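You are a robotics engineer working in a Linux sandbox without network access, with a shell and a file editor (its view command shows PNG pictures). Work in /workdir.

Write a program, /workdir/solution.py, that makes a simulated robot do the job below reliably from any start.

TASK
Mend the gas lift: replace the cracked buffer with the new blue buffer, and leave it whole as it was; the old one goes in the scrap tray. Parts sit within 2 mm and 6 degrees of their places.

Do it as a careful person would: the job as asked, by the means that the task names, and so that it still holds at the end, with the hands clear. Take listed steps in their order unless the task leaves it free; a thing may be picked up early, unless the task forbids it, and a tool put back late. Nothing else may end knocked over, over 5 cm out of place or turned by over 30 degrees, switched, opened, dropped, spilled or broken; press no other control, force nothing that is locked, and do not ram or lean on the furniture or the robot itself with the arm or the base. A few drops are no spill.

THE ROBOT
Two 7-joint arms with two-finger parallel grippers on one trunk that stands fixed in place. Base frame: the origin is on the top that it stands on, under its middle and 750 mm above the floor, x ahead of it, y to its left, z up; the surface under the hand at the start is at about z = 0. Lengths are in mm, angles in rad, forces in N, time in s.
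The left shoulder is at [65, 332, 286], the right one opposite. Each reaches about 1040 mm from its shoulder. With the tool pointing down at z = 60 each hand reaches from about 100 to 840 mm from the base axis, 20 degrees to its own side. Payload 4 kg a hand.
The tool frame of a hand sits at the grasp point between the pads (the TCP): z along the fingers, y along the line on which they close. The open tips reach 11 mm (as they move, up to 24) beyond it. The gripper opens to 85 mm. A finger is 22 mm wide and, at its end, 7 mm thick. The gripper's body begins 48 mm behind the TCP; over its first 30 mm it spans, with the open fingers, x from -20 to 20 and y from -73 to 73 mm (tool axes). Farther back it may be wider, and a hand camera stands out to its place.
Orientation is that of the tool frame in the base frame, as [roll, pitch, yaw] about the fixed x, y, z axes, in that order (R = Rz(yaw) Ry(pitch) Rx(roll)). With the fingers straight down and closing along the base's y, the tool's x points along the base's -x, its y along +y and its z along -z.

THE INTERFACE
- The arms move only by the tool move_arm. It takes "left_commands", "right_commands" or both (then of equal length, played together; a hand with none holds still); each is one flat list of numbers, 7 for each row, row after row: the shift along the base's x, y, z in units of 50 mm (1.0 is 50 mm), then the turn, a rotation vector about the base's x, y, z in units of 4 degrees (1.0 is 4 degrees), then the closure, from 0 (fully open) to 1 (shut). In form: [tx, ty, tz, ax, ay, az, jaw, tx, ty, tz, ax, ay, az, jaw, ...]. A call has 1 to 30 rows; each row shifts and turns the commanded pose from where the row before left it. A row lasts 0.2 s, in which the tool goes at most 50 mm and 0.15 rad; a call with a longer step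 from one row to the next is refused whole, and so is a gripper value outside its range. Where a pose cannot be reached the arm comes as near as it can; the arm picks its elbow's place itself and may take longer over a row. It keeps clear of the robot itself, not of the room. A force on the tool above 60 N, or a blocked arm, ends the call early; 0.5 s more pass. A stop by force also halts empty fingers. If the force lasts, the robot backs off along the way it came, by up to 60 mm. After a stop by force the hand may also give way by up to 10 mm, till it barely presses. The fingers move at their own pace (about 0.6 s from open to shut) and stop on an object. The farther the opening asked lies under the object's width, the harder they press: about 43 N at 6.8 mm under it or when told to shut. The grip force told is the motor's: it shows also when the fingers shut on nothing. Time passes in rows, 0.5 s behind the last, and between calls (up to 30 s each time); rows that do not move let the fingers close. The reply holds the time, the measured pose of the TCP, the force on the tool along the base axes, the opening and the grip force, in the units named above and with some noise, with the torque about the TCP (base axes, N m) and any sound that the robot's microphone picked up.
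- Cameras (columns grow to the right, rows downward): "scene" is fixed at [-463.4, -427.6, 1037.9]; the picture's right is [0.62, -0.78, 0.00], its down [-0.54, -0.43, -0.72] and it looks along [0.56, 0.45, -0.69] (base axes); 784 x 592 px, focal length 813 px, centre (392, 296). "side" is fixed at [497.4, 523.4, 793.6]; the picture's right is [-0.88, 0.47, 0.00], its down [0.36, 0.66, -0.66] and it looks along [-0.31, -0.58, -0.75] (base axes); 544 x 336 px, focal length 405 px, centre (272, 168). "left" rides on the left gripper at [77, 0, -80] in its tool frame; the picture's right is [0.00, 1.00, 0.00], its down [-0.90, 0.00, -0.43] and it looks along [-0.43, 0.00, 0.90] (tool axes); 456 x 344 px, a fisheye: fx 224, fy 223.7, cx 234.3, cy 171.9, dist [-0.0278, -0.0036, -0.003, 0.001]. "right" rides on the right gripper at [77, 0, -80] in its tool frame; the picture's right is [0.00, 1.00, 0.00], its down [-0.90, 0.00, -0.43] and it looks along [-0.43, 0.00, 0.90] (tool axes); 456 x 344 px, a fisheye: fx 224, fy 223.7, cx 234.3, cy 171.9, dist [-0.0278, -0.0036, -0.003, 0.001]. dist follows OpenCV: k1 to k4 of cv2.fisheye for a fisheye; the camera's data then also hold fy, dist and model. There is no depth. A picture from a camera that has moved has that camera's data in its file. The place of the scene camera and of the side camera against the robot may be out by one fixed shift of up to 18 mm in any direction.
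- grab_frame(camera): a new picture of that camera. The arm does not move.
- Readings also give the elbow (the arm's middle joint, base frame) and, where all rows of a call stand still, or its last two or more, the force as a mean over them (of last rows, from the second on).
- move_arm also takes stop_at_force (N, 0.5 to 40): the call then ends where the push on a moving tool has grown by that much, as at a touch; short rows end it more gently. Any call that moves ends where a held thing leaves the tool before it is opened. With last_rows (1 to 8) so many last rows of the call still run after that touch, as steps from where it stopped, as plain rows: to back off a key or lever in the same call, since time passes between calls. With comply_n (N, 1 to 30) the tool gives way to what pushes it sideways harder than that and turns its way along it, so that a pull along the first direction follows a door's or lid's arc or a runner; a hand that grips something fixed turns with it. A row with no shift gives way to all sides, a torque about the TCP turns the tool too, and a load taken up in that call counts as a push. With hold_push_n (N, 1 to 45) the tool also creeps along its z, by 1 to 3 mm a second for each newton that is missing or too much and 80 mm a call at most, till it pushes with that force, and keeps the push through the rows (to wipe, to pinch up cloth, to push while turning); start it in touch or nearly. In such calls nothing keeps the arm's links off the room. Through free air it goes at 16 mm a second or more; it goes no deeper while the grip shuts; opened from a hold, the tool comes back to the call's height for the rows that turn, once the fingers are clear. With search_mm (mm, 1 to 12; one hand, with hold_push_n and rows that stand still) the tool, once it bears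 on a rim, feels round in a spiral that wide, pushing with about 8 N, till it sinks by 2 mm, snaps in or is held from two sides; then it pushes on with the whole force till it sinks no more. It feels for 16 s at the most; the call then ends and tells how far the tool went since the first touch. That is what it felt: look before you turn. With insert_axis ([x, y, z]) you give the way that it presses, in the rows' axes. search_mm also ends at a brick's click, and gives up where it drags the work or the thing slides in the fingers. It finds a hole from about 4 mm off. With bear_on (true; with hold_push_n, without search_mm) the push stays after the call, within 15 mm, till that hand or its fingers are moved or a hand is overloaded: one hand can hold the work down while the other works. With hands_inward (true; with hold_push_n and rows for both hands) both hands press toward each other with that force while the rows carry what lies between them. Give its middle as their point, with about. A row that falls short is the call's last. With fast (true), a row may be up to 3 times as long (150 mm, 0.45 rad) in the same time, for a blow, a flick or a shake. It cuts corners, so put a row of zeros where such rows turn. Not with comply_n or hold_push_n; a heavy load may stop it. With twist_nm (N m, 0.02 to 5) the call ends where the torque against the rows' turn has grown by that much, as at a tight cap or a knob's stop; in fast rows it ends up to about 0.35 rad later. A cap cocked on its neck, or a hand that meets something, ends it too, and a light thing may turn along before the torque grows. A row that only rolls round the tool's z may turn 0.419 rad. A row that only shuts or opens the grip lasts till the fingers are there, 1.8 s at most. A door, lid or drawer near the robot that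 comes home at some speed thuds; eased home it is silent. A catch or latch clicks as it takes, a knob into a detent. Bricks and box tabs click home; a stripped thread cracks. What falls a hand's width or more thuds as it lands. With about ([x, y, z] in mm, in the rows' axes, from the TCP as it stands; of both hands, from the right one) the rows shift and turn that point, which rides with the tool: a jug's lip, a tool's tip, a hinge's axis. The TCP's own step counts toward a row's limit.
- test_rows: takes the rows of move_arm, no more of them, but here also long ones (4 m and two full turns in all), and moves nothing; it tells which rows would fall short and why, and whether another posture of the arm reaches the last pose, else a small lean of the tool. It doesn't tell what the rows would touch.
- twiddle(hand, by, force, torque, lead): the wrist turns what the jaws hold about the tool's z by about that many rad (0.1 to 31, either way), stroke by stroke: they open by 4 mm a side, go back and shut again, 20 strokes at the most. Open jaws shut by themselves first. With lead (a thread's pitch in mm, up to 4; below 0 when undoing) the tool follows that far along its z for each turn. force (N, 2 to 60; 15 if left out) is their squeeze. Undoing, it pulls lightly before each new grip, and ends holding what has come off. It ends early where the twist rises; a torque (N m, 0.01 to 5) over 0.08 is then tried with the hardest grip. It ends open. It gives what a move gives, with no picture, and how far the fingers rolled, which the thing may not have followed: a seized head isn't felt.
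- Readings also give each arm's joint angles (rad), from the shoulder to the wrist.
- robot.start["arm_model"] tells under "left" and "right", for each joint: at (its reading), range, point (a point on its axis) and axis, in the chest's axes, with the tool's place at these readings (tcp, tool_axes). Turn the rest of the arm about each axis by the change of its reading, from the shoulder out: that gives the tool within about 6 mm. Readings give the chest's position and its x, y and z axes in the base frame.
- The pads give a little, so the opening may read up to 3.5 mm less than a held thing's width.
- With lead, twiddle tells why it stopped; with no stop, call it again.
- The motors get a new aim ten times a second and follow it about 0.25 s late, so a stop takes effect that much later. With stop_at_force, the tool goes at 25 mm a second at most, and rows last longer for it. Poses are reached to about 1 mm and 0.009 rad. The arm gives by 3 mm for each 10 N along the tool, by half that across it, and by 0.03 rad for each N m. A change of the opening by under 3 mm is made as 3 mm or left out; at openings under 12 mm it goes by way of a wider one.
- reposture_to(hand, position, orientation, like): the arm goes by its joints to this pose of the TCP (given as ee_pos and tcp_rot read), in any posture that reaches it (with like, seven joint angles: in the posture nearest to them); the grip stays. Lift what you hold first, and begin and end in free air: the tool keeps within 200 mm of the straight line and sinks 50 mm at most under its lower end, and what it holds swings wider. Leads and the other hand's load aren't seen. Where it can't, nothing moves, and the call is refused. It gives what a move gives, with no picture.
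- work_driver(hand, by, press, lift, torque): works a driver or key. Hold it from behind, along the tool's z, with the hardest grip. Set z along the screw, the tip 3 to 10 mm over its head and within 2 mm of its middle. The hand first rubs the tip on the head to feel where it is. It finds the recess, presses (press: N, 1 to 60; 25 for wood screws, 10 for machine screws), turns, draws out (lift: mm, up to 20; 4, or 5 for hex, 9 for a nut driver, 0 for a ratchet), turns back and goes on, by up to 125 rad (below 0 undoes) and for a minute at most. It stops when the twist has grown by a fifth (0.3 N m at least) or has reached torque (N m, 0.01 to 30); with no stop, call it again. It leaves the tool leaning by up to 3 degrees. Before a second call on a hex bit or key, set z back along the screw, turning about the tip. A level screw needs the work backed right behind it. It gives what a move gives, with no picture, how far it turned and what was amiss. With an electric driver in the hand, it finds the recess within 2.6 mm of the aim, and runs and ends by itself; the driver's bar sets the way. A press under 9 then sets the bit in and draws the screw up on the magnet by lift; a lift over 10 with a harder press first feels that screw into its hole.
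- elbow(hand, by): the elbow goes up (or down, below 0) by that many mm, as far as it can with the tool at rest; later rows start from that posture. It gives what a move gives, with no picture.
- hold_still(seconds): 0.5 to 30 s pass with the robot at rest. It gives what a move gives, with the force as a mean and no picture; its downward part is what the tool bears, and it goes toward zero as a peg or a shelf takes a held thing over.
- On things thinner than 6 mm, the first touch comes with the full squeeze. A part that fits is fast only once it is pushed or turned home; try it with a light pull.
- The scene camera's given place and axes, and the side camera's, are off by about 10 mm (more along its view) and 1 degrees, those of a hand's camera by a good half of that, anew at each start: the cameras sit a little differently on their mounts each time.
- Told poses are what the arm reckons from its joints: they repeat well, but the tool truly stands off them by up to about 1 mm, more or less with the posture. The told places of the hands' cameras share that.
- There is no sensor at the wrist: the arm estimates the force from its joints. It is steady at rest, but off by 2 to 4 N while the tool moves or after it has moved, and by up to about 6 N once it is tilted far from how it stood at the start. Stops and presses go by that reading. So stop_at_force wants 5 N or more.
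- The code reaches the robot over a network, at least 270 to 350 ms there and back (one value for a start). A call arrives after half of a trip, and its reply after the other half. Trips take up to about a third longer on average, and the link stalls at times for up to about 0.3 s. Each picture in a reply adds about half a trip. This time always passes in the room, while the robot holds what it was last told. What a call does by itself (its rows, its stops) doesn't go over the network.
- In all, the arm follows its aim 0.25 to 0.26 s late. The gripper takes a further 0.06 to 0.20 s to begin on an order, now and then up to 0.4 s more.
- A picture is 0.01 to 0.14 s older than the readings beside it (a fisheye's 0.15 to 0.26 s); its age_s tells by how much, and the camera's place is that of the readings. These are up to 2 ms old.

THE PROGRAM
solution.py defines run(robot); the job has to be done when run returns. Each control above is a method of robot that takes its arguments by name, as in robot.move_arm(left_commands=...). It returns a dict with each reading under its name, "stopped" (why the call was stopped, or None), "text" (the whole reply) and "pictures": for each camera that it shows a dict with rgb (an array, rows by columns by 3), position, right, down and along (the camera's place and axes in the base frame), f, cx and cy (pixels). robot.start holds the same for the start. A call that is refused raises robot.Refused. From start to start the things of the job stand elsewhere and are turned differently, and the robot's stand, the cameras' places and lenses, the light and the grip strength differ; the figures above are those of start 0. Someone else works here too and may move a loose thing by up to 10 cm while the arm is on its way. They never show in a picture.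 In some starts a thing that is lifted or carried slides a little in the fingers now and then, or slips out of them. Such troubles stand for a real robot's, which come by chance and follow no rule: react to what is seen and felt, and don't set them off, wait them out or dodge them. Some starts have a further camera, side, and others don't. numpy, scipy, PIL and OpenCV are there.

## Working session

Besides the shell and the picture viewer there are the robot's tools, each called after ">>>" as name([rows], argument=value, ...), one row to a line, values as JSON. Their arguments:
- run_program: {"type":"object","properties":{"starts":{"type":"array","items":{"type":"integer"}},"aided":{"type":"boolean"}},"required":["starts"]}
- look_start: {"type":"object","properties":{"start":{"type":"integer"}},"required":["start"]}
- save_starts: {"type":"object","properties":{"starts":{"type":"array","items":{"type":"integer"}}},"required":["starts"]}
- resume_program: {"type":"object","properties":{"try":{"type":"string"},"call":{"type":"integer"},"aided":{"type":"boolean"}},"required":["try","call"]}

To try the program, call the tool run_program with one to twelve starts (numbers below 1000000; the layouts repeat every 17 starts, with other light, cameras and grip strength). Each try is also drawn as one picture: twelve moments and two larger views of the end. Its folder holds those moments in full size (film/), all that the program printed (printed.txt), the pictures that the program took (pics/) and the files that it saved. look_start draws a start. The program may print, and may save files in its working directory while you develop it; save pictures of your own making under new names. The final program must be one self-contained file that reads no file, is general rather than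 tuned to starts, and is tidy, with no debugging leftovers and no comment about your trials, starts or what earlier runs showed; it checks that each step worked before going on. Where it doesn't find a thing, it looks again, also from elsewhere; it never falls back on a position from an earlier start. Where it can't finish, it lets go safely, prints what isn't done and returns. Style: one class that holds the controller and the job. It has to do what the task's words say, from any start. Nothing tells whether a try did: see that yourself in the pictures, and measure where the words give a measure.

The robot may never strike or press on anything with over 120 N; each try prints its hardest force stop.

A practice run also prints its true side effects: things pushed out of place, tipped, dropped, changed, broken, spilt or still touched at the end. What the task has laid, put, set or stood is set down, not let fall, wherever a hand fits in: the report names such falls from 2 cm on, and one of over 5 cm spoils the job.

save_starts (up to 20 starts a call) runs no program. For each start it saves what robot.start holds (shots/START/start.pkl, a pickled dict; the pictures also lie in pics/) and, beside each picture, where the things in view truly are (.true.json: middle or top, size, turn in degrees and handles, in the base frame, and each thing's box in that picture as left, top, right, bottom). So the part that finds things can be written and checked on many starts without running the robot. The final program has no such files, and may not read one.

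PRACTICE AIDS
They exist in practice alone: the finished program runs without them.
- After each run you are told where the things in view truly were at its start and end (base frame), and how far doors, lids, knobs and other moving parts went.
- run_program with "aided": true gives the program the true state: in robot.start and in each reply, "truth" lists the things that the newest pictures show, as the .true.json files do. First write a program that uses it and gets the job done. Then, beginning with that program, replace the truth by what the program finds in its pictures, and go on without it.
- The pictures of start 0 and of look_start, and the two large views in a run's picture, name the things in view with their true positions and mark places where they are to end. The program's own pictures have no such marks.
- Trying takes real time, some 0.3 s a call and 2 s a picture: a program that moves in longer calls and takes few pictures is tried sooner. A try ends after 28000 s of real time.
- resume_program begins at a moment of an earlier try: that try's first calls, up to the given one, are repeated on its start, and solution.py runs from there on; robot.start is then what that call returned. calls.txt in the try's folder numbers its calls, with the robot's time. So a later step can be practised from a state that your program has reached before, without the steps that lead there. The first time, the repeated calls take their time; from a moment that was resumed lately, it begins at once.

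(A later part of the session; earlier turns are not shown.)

```bash
cd /workdir && cat devtail.py && cat pdrop.py && cat p10.py && cat p8.py
```

```text
import pickle
np.set_printoptions(precision=2, suppress=True, linewidth=200)
class _Counting:
    def __init__(self, robot):
        self.inner, self.calls, self.start, self.Refused = robot, 0, robot.start, robot.Refused
    def __getattr__(self, name):
        def call(**kw):
            self.calls += 1
            return getattr(self.inner, name)(**kw)
        return call
class _Dev(GasLiftRepair):
    n = 0
    def __init__(self, robot):
        super().__init__(_Counting(robot))
    def dev(self, *a):
        def f(x):
            if isinstance(x, (float, np.floating)): return '%.2f' % x
            if isinstance(x, np.ndarray): return '[' + ' '.join('%.2f' % v for v in x.ravel()) + ']'
            if isinstance(x, tuple): return ' '.join(f(v) for v in x)
            if isinstance(x, dict): return ' '.join(k + ' ' + f(v) for k, v in x.items())
            return str(x)
        with open('log.txt', 'a') as o: o.write('%.0f c%d p%d ' % (self.reading['time_s'], self.robot.calls, self.n) + ' '.join(f(x) for x in a) + '\n')
    def dev_picture(self):
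        self.n += 1
        with open('poses.txt', 'a') as o: o.write(repr((self.n, self.hand, self.mount.tolist(), self.aim.tolist(), float(self.hang), self.held.name if self.held else None, self.read('joint angles'), self.read('elbow'))) + '\n')
    def dev_text(self):
        for l in self.reading['text'].split('\n'):
            if not l.startswith(('left_', 'right_', 'chest', 'time_s', 'left joints', 'right joints', 'stops so far')) and 'as much as was asked' not in l and l.strip(): self.dev('TEXT', l[:160])
    def dev_save(self):
        if not getattr(self, 'saved', False):
            pickle.dump(({k: v for k, v in dict(self.robot.start).items() if k != 'pictures'}, self.views), open('first.pkl', 'wb'))
            self.saved = True
        with open('states.pkl', 'ab') as o:
            pickle.dump((self.robot.calls, {k: (dict(v) if k == 'reading' else v) for k, v in vars(self).items() if k not in ('robot', 'views', 'saved', 'n', 'until', 'holds', 'table')}), o)
    def next_step(self):
        self.dev_save(); step = super().next_step()
        self.dev('STEP', step[0].name if step else None)
        return step
    def truth(self, *names):
        r = self.robot.grab_frame(camera=self.hand); self.dev_picture()
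        return [(t['name'], t.get('centre'), t.get('tilt')) for t in r.get('truth', []) if any(n in t['name'] for n in names)]
def resume(robot, folder, call, cls=None):
    cls = cls or _Dev; j = cls.__new__(cls); j.robot = _Counting(robot); j.robot.calls = call
    j.robot.start, j.views = pickle.load(open(f'/workdir/runs/{folder}/first.pkl', 'rb'))
    with open(f'/workdir/runs/{folder}/states.pkl', 'rb') as f:
        while True:
            c, state = pickle.load(f)
            if c == call: break
    vars(j).update(state)
    return upgrade(j)
def run(robot):
    j = _Dev(robot); j.run(); j.dev('END')
def upgrade(j):
    """Bring a state pickled by an older version up to date."""
    j.slabs = j.stand, j.board, j.tray
    for slab, floor in zip(j.slabs, (PLATE_TOP, BOARD_TOP, TRAY_FLOOR)): slab.floor = floor
    j.random = np.random.default_rng(0); j.grip = getattr(j, 'grip', None)
    for p in j.parts:
        for k, v in dict(axis=UP, stray=False, effort=0, bore=PARTS[p.name][2]).items(): vars(p).setdefault(k, v)
    if not getattr(j, 'table', None): j.map_table()
    return j
NAMES={'new buffer':'blue buffer','cracked buffer':'cracked buffer','cap':'retaining cap','tube':'outer tube','bearing':'ball bearing'}
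class _Spy(_Counting):
    truth=()
    def __getattr__(self,name):
        def call(**kw):
            self.calls+=1; r=getattr(self.inner,name)(**kw)
            if name=='grab_frame': self.truth=r.get('truth',[])
            return r
        return call
class _Drop(_Dev):
    drop=None; until=None
    def spy(self):
        c=self.robot.calls; st=self.robot.start; self.robot=_Spy(self.robot.inner); self.robot.calls=c; self.robot.start=st
    def told(self,part): return [(np.round(t['centre'],1).tolist(),t['tilt']) for t in self.robot.truth if t['name']==NAMES.get(part.name,'thrust washer')]
    def examine(self,part,site):
        super().examine(part,site)
        self.dev('EXAM',part.name,self.where(site),'->',*((self.middle(part),part.axis) if part.site else (None,)),'TRUE',self.told(part))
    def wants_drop(self,part): return False
    def travel(self,goal,gently=False):
        if self.held and self.wants_drop(self.held):
            way=self.steps(self.route(self.aim,goal,self.hang),35)+[goal]*3
            k=int(self.random.uniform(.1,.8)*len(way)); way=way[:k+5]
            if len(way)>30: self.play(way[:-30]); k-=len(way)-30; way=way[-30:]
            rows=self.rows(way)
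            for r in rows[max(k-1,0):]: r[6]=1-(self.grip.width+12)/85
            self.drive(rows+[[0]*6+self.rows([self.aim])[0][6:]]*0); self.aim=way[-1].copy(); self.axes=tool_axes(self.aim); self.follow_tool()
            self.set_jaws(*[self.opening]*5); self.dev('DROP',self.held.name,way[min(k+1,len(way)-1)]); self.check_grip()
        super().travel(goal,gently)
    def next_step(self):
        if self.until and self.until(): return None
        return super().next_step()
    def settled(self): return not self.held and all(p.site and not p.stray and not self.is_tipped(p) and not self.is_flat(p,p.site) for p in self.parts)
NAMES={'new buffer':'blue buffer','cracked buffer':'cracked buffer','cap':'retaining cap','tube':'outer tube','bearing':'ball bearing'}
class _Spy(_Counting):
    truth=()
    def __getattr__(self,name):
        def call(**kw):
            self.calls+=1; r=getattr(self.inner,name)(**kw)
            if name=='grab_frame': self.truth=r.get('truth',[])
            return r
        return call
class _Drop(_Dev):
    drop=None; until=None
    def spy(self):
        c=self.robot.calls; st=self.robot.start; self.robot=_Spy(self.robot.inner); self.robot.calls=c; self.robot.start=st
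    def told(self,part): return [(np.round(t['centre'],1).tolist(),t['tilt']) for t in self.robot.truth if t['name']==NAMES.get(part.name,'thrust washer')]
    def examine(self,part,site):
        super().examine(part,site)
        self.dev('EXAM',part.name,self.where(site),'->',*((self.middle(part),part.axis) if part.site else (None,)),'TRUE',self.told(part))
    def wants_drop(self,part): return False
    def travel(self,goal,gently=False):
        if self.held and self.wants_drop(self.held):
            way=self.steps(self.route(self.aim,goal,self.hang),35)+[goal]*3
            k=int(self.random.uniform(.1,.8)*len(way)); way=way[:k+5]
            if len(way)>30: self.play(way[:-30]); k-=len(way)-30; way=way[-30:]
            rows=self.rows(way)
            for r in rows[max(k-1,0):]: r[6]=1-(self.grip.width+12)/85
            self.drive(rows+[[0]*6+self.rows([self.aim])[0][6:]]*0); self.aim=way[-1].copy(); self.axes=tool_axes(self.aim); self.follow_tool()
            self.set_jaws(*[self.opening]*5); self.dev('DROP',self.held.name,way[min(k+1,len(way)-1)]); self.check_grip()
        super().travel(goal,gently)
    def next_step(self):
        if self.until and self.until(): return None
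        return super().next_step()
    def settled(self): return not self.held and all(p.site and not p.stray and not self.is_tipped(p) and not self.is_flat(p,p.site) for p in self.parts)
import json,glob
def run(robot):
    P=robot.start['pictures']; best=None
    for s,call in {0:230,1:184,2:225,3:232,4:232,5:223,7:213,8:204,10:231,12:238,15:230}.items():
        k=resume(robot,f'033_start{s}',call,_Drop)
        d=np.linalg.norm(np.array(k.read('ee_pos'))+tool_axes(k.aim)@[77,0,-80]-P[k.hand]['position']) if k.hand in P else 999
        if best is None or d<best[0]: best=d,k,s
    d,j,s=best; j.spy(); j.dev('START',s,d)
    T=[t for t in json.load(open(f'/workdir/runs/033_start{s}/truth.json'))]
    for p in j.parts:
        if p.site is None:
            t=next((t for t in T if t['name']==NAMES.get(p.name,'thrust washer') and t['centre'][2]>-5),None)
            p.leads=[j.ground(np.array(t['centre'][:2]))] if t else []
            if t: T.remove(t); p.site=p.leads[0]
    j.until=lambda: False
    for p in (j.tube,j.cap,j.old_buffer,j.new_buffer,j.parts[4],j.parts[1],j.parts[3],j.parts[5]):
        if not p.leads: continue
        p.site=None; p.leads=[]
        def step():
            j.dev_save()
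            if j.held: return p,lambda: j.carry(p,j.parking(p))
            if p.site is None: return p,lambda: j.find(p)
            if p.stray or j.is_tipped(p) or j.is_flat(p,p.site): return p,lambda: j.carry(p,j.parking(p))
        j.__class__.next_step=lambda self: step()
        p.effort=15
        try: j.mend(); j.dev('RECOVERED',p.name,p.effort-15)
        except RuntimeError as e: j.dev('FAILED',e); j.give_up(); p.site=p.site or j.site(None,(900,900),0)
import json
def run(robot):
    j=_Dev(robot); j.survey(); j.choose_arm(); j.calibrate(); j.map_board()
    rng=np.random.default_rng(int(abs(j.stand.pose[0])*1000))
    w=j.parts[1]
    j.carry(j.cap,j.parking(j.cap))
    home=j.free_table(w)[0]; xy0=j.where(home)
    target,start,end=j.plan(w,[j.site(None,xy0,13.)]); j.pick(w,start)
    j.travel(np.r_[xy0,60,end[3],0]); j.feel_down(20,[24]); j.let_go(); j.move(np.r_[xy0,60,end[3],0])
    yaw=end[3]; xy=xy0
    for trial in range(19):
        lean=rng.choice([.12,.2,.3]); inside=rng.choice([-5,-3.5,-2,-.5,1,2.5]); dz=rng.choice([-1.5,0,1.]); close=rng.choice([24.3,22.3,20]); side=rng.choice([-1.2,0,1.2]); lean*=np.sign((j.stand.pose[:2]-xy)@-heading(yaw))
        sign=1
        j.opening=37.
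        def pose_at(xy,l):
            return np.r_[xy+(FINGER*np.sin(l)-(11*np.cos(l)-inside)*np.sign(l))*heading(yaw),FINGER*np.cos(l)-.4+11*abs(np.sin(l)),yaw,l]
        up=pose_at(xy,lean)+30*RISE
        if not j.reachable([up,pose_at(xy,lean)]): lean=-lean; up=pose_at(xy,lean)+30*RISE
        try:
            j.move(up)
            r=j.robot.grab_frame(camera=j.hand); j.dev_picture()
            view=remounted(as_view(r['pictures'][j.hand],j.casts[j.hand]),j.mount)
            T=[t for t in r['truth'] if 'washer' in t['name'] and t['centre'][2]<10]
            if not T: j.dev('LOST'); break
            s=j.sight(w,j.site(None,np.array(T[0]['centre'][:2]),0.),view)
            if s is None: j.dev('UNSEEN',T[0]); xy=np.array(T[0]['centre'][:2]); continue
            xy=j.where(s); pose=pose_at(xy+side*heading(yaw+np.pi/2),lean); verr=(xy-T[0]['centre'][:2])@spin(yaw)
            j.play(j.steps([pose+12*RISE],10))
            touched=j.feel_down(pose[2]-4,[pose[2]]); zt=j.aim[2]-pose[2]
            if dz: j.play([j.aim+dz*RISE]*2)
            j.set_jaws(*np.repeat([close+7,close+3.5,close],[2,2,4]))
            w0,f0,F=j.read('width'),j.read('finger_force'),j.read('force')[2]
            roll=float(Rotation.from_euler('xyz',j.read('tcp_rot')).as_matrix()[2,1]); perr=(j.read('ee_pos')-pose[:3])[:2]@spin(yaw)
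            a=j.aim.copy(); stage=0; ws=[]
            top=a+22*RISE; top[:2]+=np.clip(xy0-xy,-15,15)
            for way in (j.steps([a+8*RISE],2)+[a+8*RISE]*2, j.steps([top,top+[20,0,0,0,0],top+[-20,0,0,0,.0],top,top+[0,20,0,.2,0],top+[0,-20,0,-.2,0],top],35)+[top]*3, [top]*10):
                stopped=j.play(way); ws+=[j.read('width'),j.read('finger_force')]
                if stopped or j.read('width')<close+.45 and j.read('finger_force')<1.5: break
                stage+=1
            r=j.robot.grab_frame(camera=j.hand); j.dev_picture()
            T=[t for t in r['truth'] if 'washer' in t['name'] and t['centre'][2]<100]
            j.dev('TRIAL',json.dumps(dict(sign=float(np.sign(lean)),side=float(side),roll=round(roll,4),verr=verr.round(2).tolist(),perr=perr.round(2).tolist(),moved=((T[0]['centre'][:2]-xy)@spin(yaw)).round(1).tolist() if T else None,lean=abs(float(lean)),inside=float(inside),dz=float(dz),close=float(close),zt=round(float(zt),2),touched=touched,w0=w0,f0=f0,F=F,stage=stage,ws=ws,z=T[0]['centre'][2]-(j.aim[2]-a[2]) if T else None,up=bool(T and T[0]['centre'][2]>5),tilt=T[0]['tilt'] if T else None)))
            if T: xy=np.array(T[0]['centre'][:2])
            if T and T[0]['centre'][2]>5: j.move(np.r_[j.aim[:2],a[2]+3,j.aim[3:]],stride=10)
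            j.set_jaws(*[37.]*3)
        except (RuntimeError,robot.Refused) as e:
            j.dev('MISHAP',e); j.set_jaws(*[37.]*3); j.move(j.aim+20*RISE)
```

```bash
cd /workdir && cat off.py ds.py t10.py t19.py lg.sh build.py edlib.py; ls runs | tail -30; nproc
```

```text
import glob, json, importlib.util, numpy as np, cv2, ast
from mont import mont
np.set_printoptions(precision=2, suppress=True, linewidth=200)
from core import *
def pics(run):
    F=sorted(f for f in glob.glob(f'runs/{run}/pics/*.png') if not f.split('/')[-1].startswith('000'))
    return F
import functools
@functools.lru_cache(None)
def cast(run,cam): return colour_cast({'rgb':cv2.imread(f'runs/{run}/pics/000_{cam}.png')[...,::-1]})
def parts(): return {n:GasLiftRepair.part(n,*d) for n,d in PARTS.items()}
def load(run,n):
    P=[eval(l,{"np":np}) for l in open(f'runs/{run}/poses.txt')][n-1]
    f=pics(run)[n-1]; j=json.load(open(f[:-4]+'.json'))
    j['rgb']=cv2.imread(f)[...,::-1].copy(); v=as_view(j,cast(run,P[1]))
    v.tool=v.eye+v.axes@np.array([0,.9042*77-.4272*80,.4272*77+.9042*80])
    v=remounted(v,np.array(P[2])); v.aim=np.array(P[3]); v.hang=P[4]; v.held=P[5]; v.q=P[6]; v.elbow=P[7]
    return v
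def crop(v,X,half=45,k=4,pts=None):
    im=cv2.resize(np.uint8(v.rgb.clip(0,255))[...,::-1],None,fx=k,fy=k,interpolation=cv2.INTER_CUBIC)
    if pts is not None:
        for a in project(v,pts): cv2.circle(im,tuple(((a+.5)*k-.5).round().astype(int)),1,(255,0,255),-1)
    im=cv2.copyMakeBorder(im,*[half*k]*4,cv2.BORDER_CONSTANT)
    x,y=(project(v,np.array(X,float))*k).astype(int); return im[max(y,0):y+2*half*k,max(x,0):x+2*half*k].copy()
def circ(xy,z,rims,n=32):
    return np.concatenate([at_height(np.array(xy)+r*heading(np.linspace(0,2*np.pi,n,endpoint=False)),z+h) for r,h,_ in rims])
import json,pickle,re,functools
from off import *
STARTS=(0,1,2,3,4,5,7,8,10,12,15)
KIND={'blue buffer':'new buffer','cracked buffer':'cracked buffer','retaining cap':'cap','outer tube':'tube','ball bearing':'bearing','thrust washer':'top washer'}
src=open('devtail.py').read(); exec(src[src.index('def upgrade'):])
class J(GasLiftRepair):
    def dev(self,*a): pass
def job(run,call=None):
    j=J.__new__(J); start,j.views=pickle.load(open(f'runs/{run}/first.pkl','rb'))
    with open(f'runs/{run}/states.pkl','rb') as f:
        while True:
            c,S=pickle.load(f)
            if call is None or c==call: break
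    vars(j).update(S); j.robot=SimpleNamespace(start=start); return upgrade(j)
def items(s):
    run=f'033_start{s}'; L=open(f'runs/{run}/log.txt').read(); out=[]
    for t in json.load(open(f'runs/{run}/truth.json')):
        ps=[int(m[0]) for m in re.findall(r'p(\d+) NEAR (.*?) \[(.*?)\]',L) if m[1]==t['name'] and np.allclose(np.array(m[2].split(),float),t['centre'])]
        out.append((t,ps))
    return run,[int(p) for p in re.findall(r'p(\d+) FAR',L)],out
import glob,json,sys,numpy as np,collections
R=[]
for f in sorted(glob.glob(f'runs/{sys.argv[1]}_*/log.txt')):
    for l in open(f):
        if 'TRIAL' in l: d=json.loads(l.split('TRIAL ')[1]); d['run']=f.split('/')[1]; R.append(d)
        elif any(k in l for k in ('MISHAP','UNSEEN','LOST')): print(f.split('/')[1],l[:120].strip())
print(len(R),sum(r['up'] for r in R))
def tab(a,b):
    A=sorted({r[a] for r in R}); B=sorted({r[b] for r in R}); print(a,'\\',b,B)
    for x in A: print('  ',x,['%d/%d'%(sum(r['up'] for r in R if r[a]==x and r[b]==y),sum(1 for r in R if r[a]==x and r[b]==y)) for y in B])
K=sys.argv[2:]
for k in K[1:]: tab(K[0],k)
tab(K[2],K[3]); tab(K[1],K[3]); tab(K[1],K[2])
for x in sorted({r[K[0]] for r in R}): print(x,np.round(np.percentile([r['zt'] for r in R if r[K[0]]==x],[10,50,90]),2), collections.Counter(r['stage'] for r in R if r[K[0]]==x and not r['up']))
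from ds import *
ims=[];lab=[]
P=parts(); cap=P['cap']
for run,ps,mid,ax in (('037_start3',(17,18),[404.29,10.06,10],[.93,.38,0]),('037_start3',(27,28),[396.72,9.85,10],[.97,-.24,0]),('037_start12',(17,18),[375.7,-620.45,10],[-.02,-1,0]),('037_start12',(27,28),[454.4,-600.27,10],[-.82,-.57,0])):
    for p,sg in zip(ps,(1,-1)):
        v=load(run,p); a=sg*np.array(ax); mid=np.array(mid)
        side=unit(np.cross(a,mid-v.eye)); ways=heading(np.linspace(0,2*np.pi,12))@[side,np.cross(a,side)]
        ims.append(crop(v,mid,20,8,mid+7*a+10*ways)); print(run,p,hollowness(v,cap,mid,a))
for run,ps,mid in (('037_start3',(21,22),[405.94,10.1,7]),('037_start3',(31,32),[403.7,8.12,7])):
    for p in ps: v=load(run,p); ims.append(crop(v,mid,20,8)); print(p,hollowness(v,cap,np.array(mid),UP))
grep -v "track\|peg \[\|sites\|lifted\|STEP\|guesses\|calibration\|rod offset\| arm \| fold \|survey" $1/log.txt | sed 's/\.\([0-9]\)[0-9]/.\1/g; s/\.0\b//g' | cut -c1-${2:-200}
import sys
src=open('core.py').read()
if sys.argv[1:]==['final']:
    out=''.join(l for l in src.splitlines(True) if not l.rstrip().endswith('#D'))
else:
    out=src+open('devtail.py').read()+(open(sys.argv[1]).read() if sys.argv[1:] else '')
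compile(out,'solution.py','exec'); open('solution.py','w').write(out)
s=open('core.py').read()
def rep(a,b):
    global s
    assert s.count(a)==1,(s.count(a),a)
    s=s.replace(a,b)
def between(a,b,new):
    global s
    i=s.index(a); k=s.index(b,i)
    s=s[:i]+new+s[k:]
def save():
    open('core.py','w').write(s)
033_start4
033_start5
033_start7
033_start8
033_start9
034_start0
034_start1
034_start10
034_start12
034_start15
034_start3
034_start4
034_start5
034_start8
034_start9
035_start0
035_start12
035_start13
035_start17
035_start25
035_start29
035_start8
035_start9
036_start0
036_start12
036_start3
037_start0
037_start12
037_start3
038_start12
2
```

```bash
cd /workdir && cat > t20.py <<'E'
import glob,json,sys,numpy as np,collections
R=[]
for f in sorted(glob.glob('runs/035_*/log.txt')):
    for l in open(f):
        if 'TRIAL' in l: d=json.loads(l.split('TRIAL ')[1]); d['run']=f.split('/')[1]; R.append(d)
R.sort(key=lambda r:(r['close'],r['dz'],r['inside']))
for r in R:
    if -3<r['inside']<3: print(r['run'][9:].ljust(3),'cl',r['close'],'dz',r['dz'],'in',r['inside'],'lean',r['lean']*r['sign'],'side %.1f'%(r['side']+r['verr'][1]+r['perr'][1]-0),'roll %.0f'%(1000*r['roll']),'zt',r['zt'],'w',r['w0'],'f',r['f0'],'F',r['F'],'st',r['stage'],'UP' if r['up'] else '',r['moved'])
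E
python3 t20.py | cut -c1-130
```

```text
0   cl 20.0 dz -1.5 in -2.0 lean -0.2 side 1.8 roll 1 zt -4.0 w 24.0 f 16.7 F 10.0 st 0  [-1.3, 2.3]
13  cl 20.0 dz -1.5 in -2.0 lean -0.2 side -1.0 roll 2 zt -0.71 w 23.0 f 18.9 F 7.6 st 0  [-3.5, -0.3]
13  cl 20.0 dz -1.5 in -2.0 lean -0.2 side 0.8 roll 2 zt -0.71 w 19.8 f 0.1 F 0.6 st 0  [-1.5, 1.4]
17  cl 20.0 dz -1.5 in -2.0 lean 0.3 side 4.7 roll 6 zt -4.0 w 20.4 f 0.1 F 0.3 st 0  [2.3, -2.3]
25  cl 20.0 dz -1.5 in -2.0 lean -0.12 side -1.2 roll 0 zt -4.0 w 19.7 f 2.1 F 11.5 st 0  [-6.3, 1.1]
29  cl 20.0 dz -1.5 in -2.0 lean -0.12 side 2.4 roll -0 zt -0.54 w 25.3 f 19.5 F 9.8 st 3 UP [1.2, 1.3]
9   cl 20.0 dz -1.5 in -2.0 lean -0.2 side -1.3 roll -2 zt -4.0 w 24.4 f 21.0 F 10.4 st 0  [-1.5, -0.0]
9   cl 20.0 dz -1.5 in -2.0 lean -0.2 side -2.5 roll -1 zt -0.51 w 19.6 f 0.4 F 6.6 st 0  [-1.3, 2.2]
0   cl 20.0 dz -1.5 in -0.5 lean -0.12 side 3.0 roll 6 zt -4.0 w 19.6 f 0.0 F 2.3 st 0  [-2.7, -0.0]
8   cl 20.0 dz -1.5 in -0.5 lean -0.12 side 1.2 roll -1 zt -0.74 w 25.2 f 22.3 F 6.1 st 3 UP [7.4, -2.9]
12  cl 20.0 dz -1.5 in 1.0 lean -0.12 side 0.6 roll -4 zt -0.74 w 25.5 f 23.1 F 6.3 st 0  [-0.2, 1.6]
0   cl 20.0 dz -1.5 in 2.5 lean -0.12 side 1.4 roll -2 zt -4.0 w 25.9 f 28.0 F 6.6 st 3 UP [11.2, 4.5]
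13  cl 20.0 dz -1.5 in 2.5 lean -0.3 side -1.3 roll 3 zt -0.38 w 18.9 f 0.9 F 9.8 st 0  [-0.1, -0.5]
17  cl 20.0 dz -1.5 in 2.5 lean 0.12 side 4.5 roll 6 zt -4.0 w 20.0 f 0.1 F -1.8 st 0  [-1.1, 2.5]
8   cl 20.0 dz 0.0 in -2.0 lean -0.3 side 1.9 roll 2 zt -0.88 w 19.5 f 0.6 F 0.2 st 0  [-2.4, 1.0]
12  cl 20.0 dz 0.0 in -0.5 lean -0.2 side -2.4 roll 2 zt -0.81 w 25.5 f 23.7 F 4.6 st 0  [-1.5, -4.1]
17  cl 20.0 dz 0.0 in -0.5 lean 0.3 side 2.4 roll 8 zt -4.0 w 25.6 f 19.9 F 4.0 st 0  [-0.6, 0.4]
8   cl 20.0 dz 0.0 in -0.5 lean -0.3 side 1.7 roll -0 zt -0.58 w 26.0 f 24.4 F 1.8 st 0  [-1.0, 5.0]
12  cl 20.0 dz 0.0 in 1.0 lean -0.3 side 0.2 roll -3 zt -4.0 w 18.5 f 0.1 F 10.4 st 0  [0.5, 0.4]
29  cl 20.0 dz 0.0 in 1.0 lean -0.2 side 1.0 roll -1 zt -0.41 w 25.3 f 20.9 F 3.0 st 3 UP [-2.3, 1.6]
12  cl 20.0 dz 0.0 in 2.5 lean -0.2 side -2.2 roll -2 zt -0.71 w 19.3 f 0.1 F 6.5 st 0  [-0.3, -1.8]
0   cl 20.0 dz 1.0 in -2.0 lean -0.2 side 1.5 roll -0 zt -4.0 w 25.2 f 24.7 F 4.9 st 3 UP [0.4, 1.4]
0   cl 20.0 dz 1.0 in -2.0 lean -0.3 side 0.8 roll -3 zt -4.0 w 19.6 f 0.3 F 6.4 st 0  [-3.4, -1.5]
12  cl 20.0 dz 1.0 in -2.0 lean -0.3 side -0.3 roll -3 zt -0.78 w 19.6 f 0.0 F 3.3 st 0  [-7.7, 0.7]
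29  cl 20.0 dz 1.0 in -2.0 lean -0.3 side -0.8 roll -1 zt -0.58 w 20.5 f 0.0 F 0.3 st 3  [-2.7, -0.0]
8   cl 20.0 dz 1.0 in -2.0 lean -0.2 side 0.3 roll 14 zt -0.51 w 19.2 f 0.0 F 1.3 st 0  [-2.7, 0.5]
9   cl 20.0 dz 1.0 in -2.0 lean -0.2 side 1.5 roll -2 zt -0.81 w 25.2 f 21.4 F -2.1 st 3 UP [2.6, -2.0]
9   cl 20.0 dz 1.0 in -2.0 lean -0.12 side -0.5 roll -4 zt -0.34 w 19.6 f 0.0 F -2.0 st 0  [-2.4, -0.6]
12  cl 20.0 dz 1.0 in -0.5 lean -0.2 side 0.6 roll -2 zt -0.81 w 19.6 f 0.2 F 2.0 st 0  [-8.1, 0.7]
8   cl 20.0 dz 1.0 in -0.5 lean -0.12 side 3.1 roll 8 zt -4.0 w 20.0 f 0.0 F 0.6 st 0  [-3.6, 0.1]
9   cl 20.0 dz 1.0 in -0.5 lean -0.3 side -1.1 roll -3 zt -0.58 w 26.0 f 22.5 F -2.6 st 3 UP [1.0, -1.3]
0   cl 20.0 dz 1.0 in 1.0 lean -0.12 side -1.3 roll 2 zt -4.0 w 25.2 f 24.6 F 4.7 st 3 UP [-0.9, -2.4]
12  cl 20.0 dz 1.0 in 1.0 lean -0.3 side 0.6 roll -3 zt -0.78 w 19.9 f 0.0 F 3.3 st 0  [-0.5, 0.3]
13  cl 20.0 dz 1.0 in 1.0 lean -0.3 side -0.8 roll -1 zt -0.58 w 19.8 f 0.0 F 3.2 st 1  [-0.1, -0.2]
8   cl 20.0 dz 1.0 in 1.0 lean -0.3 side 1.9 roll 8 zt -0.88 w 19.5 f 0.0 F 2.3 st 0  [0.1, 3.3]
9   cl 20.0 dz 1.0 in 1.0 lean -0.2 side -1.1 roll -1 zt -0.61 w 25.6 f 22.8 F -2.1 st 3 UP [9.8, -0.2]
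0   cl 20.0 dz 1.0 in 2.5 lean -0.3 side 1.8 roll 0 zt -4.0 w 18.4 f 0.1 F 3.9 st 0  [1.4, 0.8]
12  cl 20.0 dz 1.0 in 2.5 lean -0.12 side -3.1 roll -2 zt -4.0 w 19.6 f 0.7 F 0.8 st 0  [-0.0, -2.3]
12  cl 20.0 dz 1.0 in 2.5 lean -0.3 side 1.0 roll -3 zt -0.68 w 19.6 f 0.3 F 2.6 st 0  [-0.8, 0.4]
13  cl 20.0 dz 1.0 in 2.5 lean -0.3 side -2.4 roll -0 zt -0.68 w 25.3 f 24.4 F 1.1 st 3 UP [-0.7, -1.0]
13  cl 20.0 dz 1.0 in 2.5 lean -0.2 side -0.2 roll -2 zt -0.61 w 18.9 f 0.1 F 3.7 st 0  [-0.9, 0.4]
17  cl 20.0 dz 1.0 in 2.5 lean 0.3 side 1.7 roll -1 zt -4.0 w 17.2 f 0.7 F 5.2 st 0  [-1.5, -1.6]
29  cl 20.0 dz 1.0 in 2.5 lean -0.3 side 0.9 roll -2 zt -0.28 w 20.0 f 0.0 F 4.9 st 0  [-1.0, 1.0]
29  cl 20.0 dz 1.0 in 2.5 lean -0.12 side -2.1 roll 4 zt -0.54 w 19.6 f 0.0 F 5.7 st 0  [-0.4, -9.4]
25  cl 22.3 dz -1.5 in -2.0 lean -0.12 side 1.9 roll -2 zt -0.84 w 26.4 f 0.3 F 0.6 st 0  [-10.9, 0.8]
29  cl 22.3 dz -1.5 in -0.5 lean -0.2 side -1.2 roll -0 zt -0.51 w 25.5 f 16.7 F 11.6 st 3 UP [-2.3, -0.0]
29  cl 22.3 dz -1.5 in -0.5 lean -0.3 side 1.3 roll -0 zt -0.48 w 25.3 f 16.4 F 5.8 st 3 UP [-0.8, 0.6]
8   cl 22.3 dz -1.5 in 1.0 lean -0.3 side 0.7 roll 2 zt -0.88 w 25.5 f 18.5 F 6.2 st 0  [1.4, -2.6]
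0   cl 22.3 dz -1.5 in 2.5 lean -0.2 side 3.2 roll 2 zt -4.0 w 22.3 f 0.0 F 0.1 st 0  [-0.5, 1.1]
17  cl 22.3 dz -1.5 in 2.5 lean 0.12 side 3.2 roll 6 zt -0.24 w 24.8 f 19.7 F 4.7 st 0  [-2.4, -0.9]
9   cl 22.3 dz 0.0 in -2.0 lean -0.3 side -0.2 roll -2 zt -0.48 w 22.4 f 0.3 F -0.4 st 0  [-1.8, 2.4]
0   cl 22.3 dz 0.0 in -0.5 lean -0.12 side -1.1 roll -2 zt -4.0 w 22.8 f 38.3 F 17.5 st 0  [-4.0, -5.9]
12  cl 22.3 dz 0.0 in -0.5 lean -0.3 side -1.5 roll 0 zt -0.78 w 26.0 f 16.6 F 2.9 st 3 UP [10.7, -2.6]
17  cl 22.3 dz 0.0 in 1.0 lean 0.3 side 0.8 roll 3 zt -0.38 w 22.0 f 1.0 F 2.8 st 0  [-0.8, -1.1]
13  cl 22.3 dz 0.0 in 2.5 lean -0.3 side 1.5 roll -2 zt -0.48 w 22.1 f 1.0 F 4.4 st 0  [0.4, 2.6]
25  cl 22.3 dz 0.0 in 2.5 lean -0.3 side 1.9 roll -2 zt -0.78 w 22.3 f 0.9 F 0.6 st 0  [-0.7, -0.1]
25  cl 22.3 dz 1.0 in -2.0 lean -0.3 side 0.6 roll 1 zt -0.78 w 22.3 f 0.1 F -0.7 st 0  [-6.4, 0.9]
25  cl 22.3 dz 1.0 in -2.0 lean -0.12 side -0.3 roll 2 zt -0.84 w 22.1 f 0.0 F -0.7 st 0  [-4.2, 1.7]
29  cl 22.3 dz 1.0 in -2.0 lean -0.3 side 1.4 roll -2 zt -0.38 w 22.4 f 1.5 F 1.1 st 1  [-1.4, 12.0]
9   cl 22.3 dz 1.0 in -2.0 lean -0.3 side -1.2 roll -2 zt -0.38 w 20.8 f 0.2 F 1.1 st 0  [-2.0, -1.4]
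0   cl 22.3 dz 1.0 in -0.5 lean -0.12 side 2.6 roll 2 zt -4.0 w 22.1 f 0.1 F -0.3 st 0  [-1.1, 0.2]
13  cl 22.3 dz 1.0 in -0.5 lean -0.2 side -2.2 roll -4 zt -0.81 w 25.3 f 17.6 F 0.0 st 3 UP [17.5, -4.3]
9   cl 22.3 dz 1.0 in -0.5 lean -0.3 side 1.1 roll -0 zt -4.0 w 26.0 f 16.8 F 5.2 st 0  [-0.2, 3.2]
9   cl 22.3 dz 1.0 in -0.5 lean -0.3 side -0.1 roll -5 zt -0.68 w 22.4 f 0.1 F -0.4 st 0  [1.0, -0.2]
0   cl 22.3 dz 1.0 in 1.0 lean -0.12 side -0.4 roll -1 zt -4.0 w 25.2 f 20.7 F 3.8 st 3 UP [2.3, 0.7]
12  cl 22.3 dz 1.0 in 1.0 lean -0.12 side -0.3 roll -2 zt -0.84 w 20.7 f 1.1 F 3.6 st 0  [0.3, 0.5]
25  cl 22.3 dz 1.0 in 1.0 lean -0.2 side -0.9 roll -2 zt -4.0 w 25.2 f 17.1 F 9.6 st 3 UP [2.4, 0.8]
0   cl 22.3 dz 1.0 in 2.5 lean -0.3 side -0.1 roll 8 zt -4.0 w 25.2 f 16.6 F 4.9 st 3 UP [10.7, -2.7]
25  cl 22.3 dz 1.0 in 2.5 lean -0.12 side -0.3 roll -2 zt -0.94 w 22.8 f 0.1 F 1.2 st 3  [-1.6, -0.0]
29  cl 22.3 dz 1.0 in 2.5 lean -0.2 side 1.3 roll -2 zt -0.61 w 22.9 f 0.2 F 5.5 st 3  [-0.6, 0.6]
8   cl 22.3 dz 1.0 in 2.5 lean -0.2 side 0.8 roll 6 zt -0.81 w 22.5 f 0.2 F 2.1 st 0  [-0.0, 0.4]
13  cl 24.3 dz -1.5 in -2.0 lean -0.2 side 0.8 roll 2 zt -0.81 w 24.3 f 0.5 F 5.7 st 0  [-3.1, 1.5]
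29  cl 24.3 dz -1.5 in -2.0 lean -0.12 side 1.1 roll -0 zt -0.34 w 24.0 f 6.1 F 5.1 st 0  [-1.6, 1.9]
9   cl 24.3 dz -1.5 in -2.0 lean -0.12 side -0.7 roll 0 zt -0.64 w 23.2 f 6.3 F 4.1 st 3 UP [-3.8, 0.7]
13  cl 24.3 dz -1.5 in -0.5 lean -0.3 side 1.7 roll 2 zt -0.68 w 25.3 f 13.3 F 7.8 st 0  [-0.6, 1.3]
13  cl 24.3 dz -1.5 in -0.5 lean -0.3 side -1.3 roll -1 zt -0.68 w 24.0 f 0.4 F 0.1 st 0  [-0.7, -1.3]
17  cl 24.3 dz -1.5 in -0.5 lean 0.12 side 1.2 roll 2 zt -4.0 w 25.6 f 41.4 F 9.3 st 0  [-1.2, 18.2]
29  cl 24.3 dz -1.5 in -0.5 lean -0.3 side -0.9 roll 2 zt -0.48 w 25.5 f 2.0 F 1.9 st 3 UP [2.1, 1.1]
8   cl 24.3 dz -1.5 in -0.5 lean -0.3 side 4.3 roll 6 zt -4.0 w 24.8 f 0.0 F -1.2 st 3  [-2.8, 4.0]
9   cl 24.3 dz -1.5 in -0.5 lean -0.3 side -0.8 roll -2 zt -0.28 w 25.2 f 6.8 F 3.7 st 3 UP [0.6, -0.6]
17  cl 24.3 dz -1.5 in 1.0 lean 0.12 side 5.1 roll 16 zt -4.0 w 13.6 f 0.3 F 3.5 st 0  [-2.3, 10.0]
25  cl 24.3 dz -1.5 in 1.0 lean -0.2 side 3.0 roll 2 zt -0.81 w 24.0 f 0.0 F 0.2 st 0  [-1.3, -1.1]
12  cl 24.3 dz -1.5 in 2.5 lean -0.2 side 0.3 roll -1 zt -0.91 w 25.5 f 9.7 F 5.3 st 0  [0.3, 1.2]
13  cl 24.3 dz -1.5 in 2.5 lean -0.2 side -0.6 roll 4 zt -0.51 w 25.3 f 12.1 F 5.2 st 3 UP [-0.8, 1.6]
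8   cl 24.3 dz -1.5 in 2.5 lean -0.2 side 3.6 roll -1 zt -4.0 w 14.5 f 0.1 F 3.3 st 0  [0.0, 0.2]
12  cl 24.3 dz 0.0 in -2.0 lean -0.3 side 1.6 roll 1 zt -0.68 w 24.9 f 2.4 F 4.8 st 0  [-1.5, 1.0]
12  cl 24.3 dz 0.0 in -2.0 lean -0.3 side -2.3 roll 2 zt -0.58 w 24.4 f 1.9 F 2.3 st 0  [-3.4, -1.5]
17  cl 24.3 dz 0.0 in -2.0 lean 0.2 side 3.1 roll 2 zt -0.21 w 24.8 f 5.4 F 1.6 st 0  [3.6, 1.0]
25  cl 24.3 dz 0.0 in -2.0 lean -0.2 side 1.0 roll -1 zt -0.91 w 24.5 f 6.1 F 3.3 st 0  [-3.0, 1.2]
8   cl 24.3 dz 0.0 in -0.5 lean -0.3 side -0.7 roll -1 zt -0.68 w 25.2 f 2.1 F 1.2 st 0  [0.2, -1.8]
0   cl 24.3 dz 0.0 in 1.0 lean -0.2 side -1.7 roll 1 zt -4.0 w 25.9 f 2.4 F 0.0 st 3 UP [0.2, -1.4]
12  cl 24.3 dz 0.0 in 1.0 lean -0.3 side -1.8 roll -2 zt -0.58 w 24.9 f 0.1 F 1.8 st 3  [-3.1, 0.3]
17  cl 24.3 dz 0.0 in 2.5 lean 0.3 side 2.3 roll 2 zt -0.28 w 24.4 f 1.2 F 1.9 st 0  [-1.3, 0.2]
29  cl 24.3 dz 0.0 in 2.5 lean -0.12 side -0.5 roll 2 zt -0.24 w 25.3 f 2.7 F 4.7 st 3 UP [2.7, 11.8]
9   cl 24.3 dz 0.0 in 2.5 lean -0.2 side -1.3 roll -2 zt -0.51 w 25.2 f 7.9 F 1.9 st 3 UP [-1.4, -0.2]
9   cl 24.3 dz 0.0 in 2.5 lean -0.2 side -0.3 roll -2 zt -0.61 w 25.2 f 7.4 F 1.9 st 3 UP [-2.6, 0.2]
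9   cl 24.3 dz 0.0 in 2.5 lean -0.2 side 0.3 roll -2 zt -0.51 w 23.6 f 4.5 F 2.9 st 0  [-0.8, 0.8]
9   cl 24.3 dz 0.0 in 2.5 lean -0.3 side 0.2 roll -2 zt -0.38 w 25.2 f 0.8 F 0.5 st 3  [0.4, 1.0]
0   cl 24.3 dz 1.0 in -2.0 lean -0.3 side 1.6 roll 1 zt -4.0 w 24.4 f 3.1 F 3.1 st 0  [-3.0, 0.9]
13  cl 24.3 dz 1.0 in -2.0 lean -0.12 side 0.7 roll -2 zt -0.74 w 24.3 f 0.3 F -0.4 st 0  [-1.3, 1.2]
17  cl 24.3 dz 1.0 in -0.5 lean 0.3 side 2.3 roll 8 zt -0.18 w 24.4 f 0.1 F -0.5 st 0  [-0.3, 3.7]
29  cl 24.3 dz 1.0 in -0.5 lean -0.2 side -1.0 roll -0 zt -0.41 w 24.9 f 0.8 F 1.3 st 3 UP [-2.0, 6.8]
8   cl 24.3 dz 1.0 in -0.5 lean -0.3 side 0.4 roll 1 zt -0.68 w 25.2 f 1.4 F -1.2 st 3  [-0.0, -1.0]
13  cl 24.3 dz 1.0 in 1.0 lean -0.12 side 0.4 roll 2 zt -0.94 w 24.3 f 0.1 F -1.2 st 0  [-0.5, 1.6]
17  cl 24.3 dz 1.0 in 1.0 lean 0.12 side 0.3 roll 8 zt -0.24 w 24.4 f 0.7 F 0.8 st 0  [-1.1, -2.0]
17  cl 24.3 dz 1.0 in 1.0 lean 0.3 side 0.2 roll 3 zt -0.28 w 25.2 f 1.4 F -0.9 st 3 UP [-11.5, -18.8]
25  cl 24.3 dz 1.0 in 1.0 lean -0.12 side 1.1 roll 2 zt -0.84 w 25.2 f 0.5 F 1.3 st 3 UP [14.3, -0.4]
25  cl 24.3 dz 1.0 in 1.0 lean -0.3 side -0.1 roll -2 zt -0.78 w 25.2 f 0.8 F 0.4 st 0  [-1.7, 0.6]
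29  cl 24.3 dz 1.0 in 1.0 lean -0.3 side 0.3 roll -8 zt -0.68 w 24.4 f 0.2 F 1.3 st 0  [-1.2, -8.7]
29  cl 24.3 dz 1.0 in 1.0 lean -0.12 side 0.3 roll 1 zt -0.64 w 24.9 f 1.2 F 2.4 st 0  [-3.4, 1.1]
29  cl 24.3 dz 1.0 in 1.0 lean -0.12 side -1.1 roll 4 zt -0.54 w 25.3 f 0.1 F 2.1 st 3 UP [0.8, -0.3]
25  cl 24.3 dz 1.0 in 2.5 lean -0.12 side 1.0 roll -3 zt -1.04 w 25.9 f 2.9 F 0.4 st 0  [-1.4, 2.3]
8   cl 24.3 dz 1.0 in 2.5 lean -0.2 side 1.9 roll 6 zt -4.0 w 24.5 f 5.6 F 6.5 st 0  [0.0, 0.0]
9   cl 24.3 dz 1.0 in 2.5 lean -0.3 side -2.0 roll -2 zt -0.48 w 24.8 f 0.7 F -1.3 st 3  [0.8, -0.4]
```

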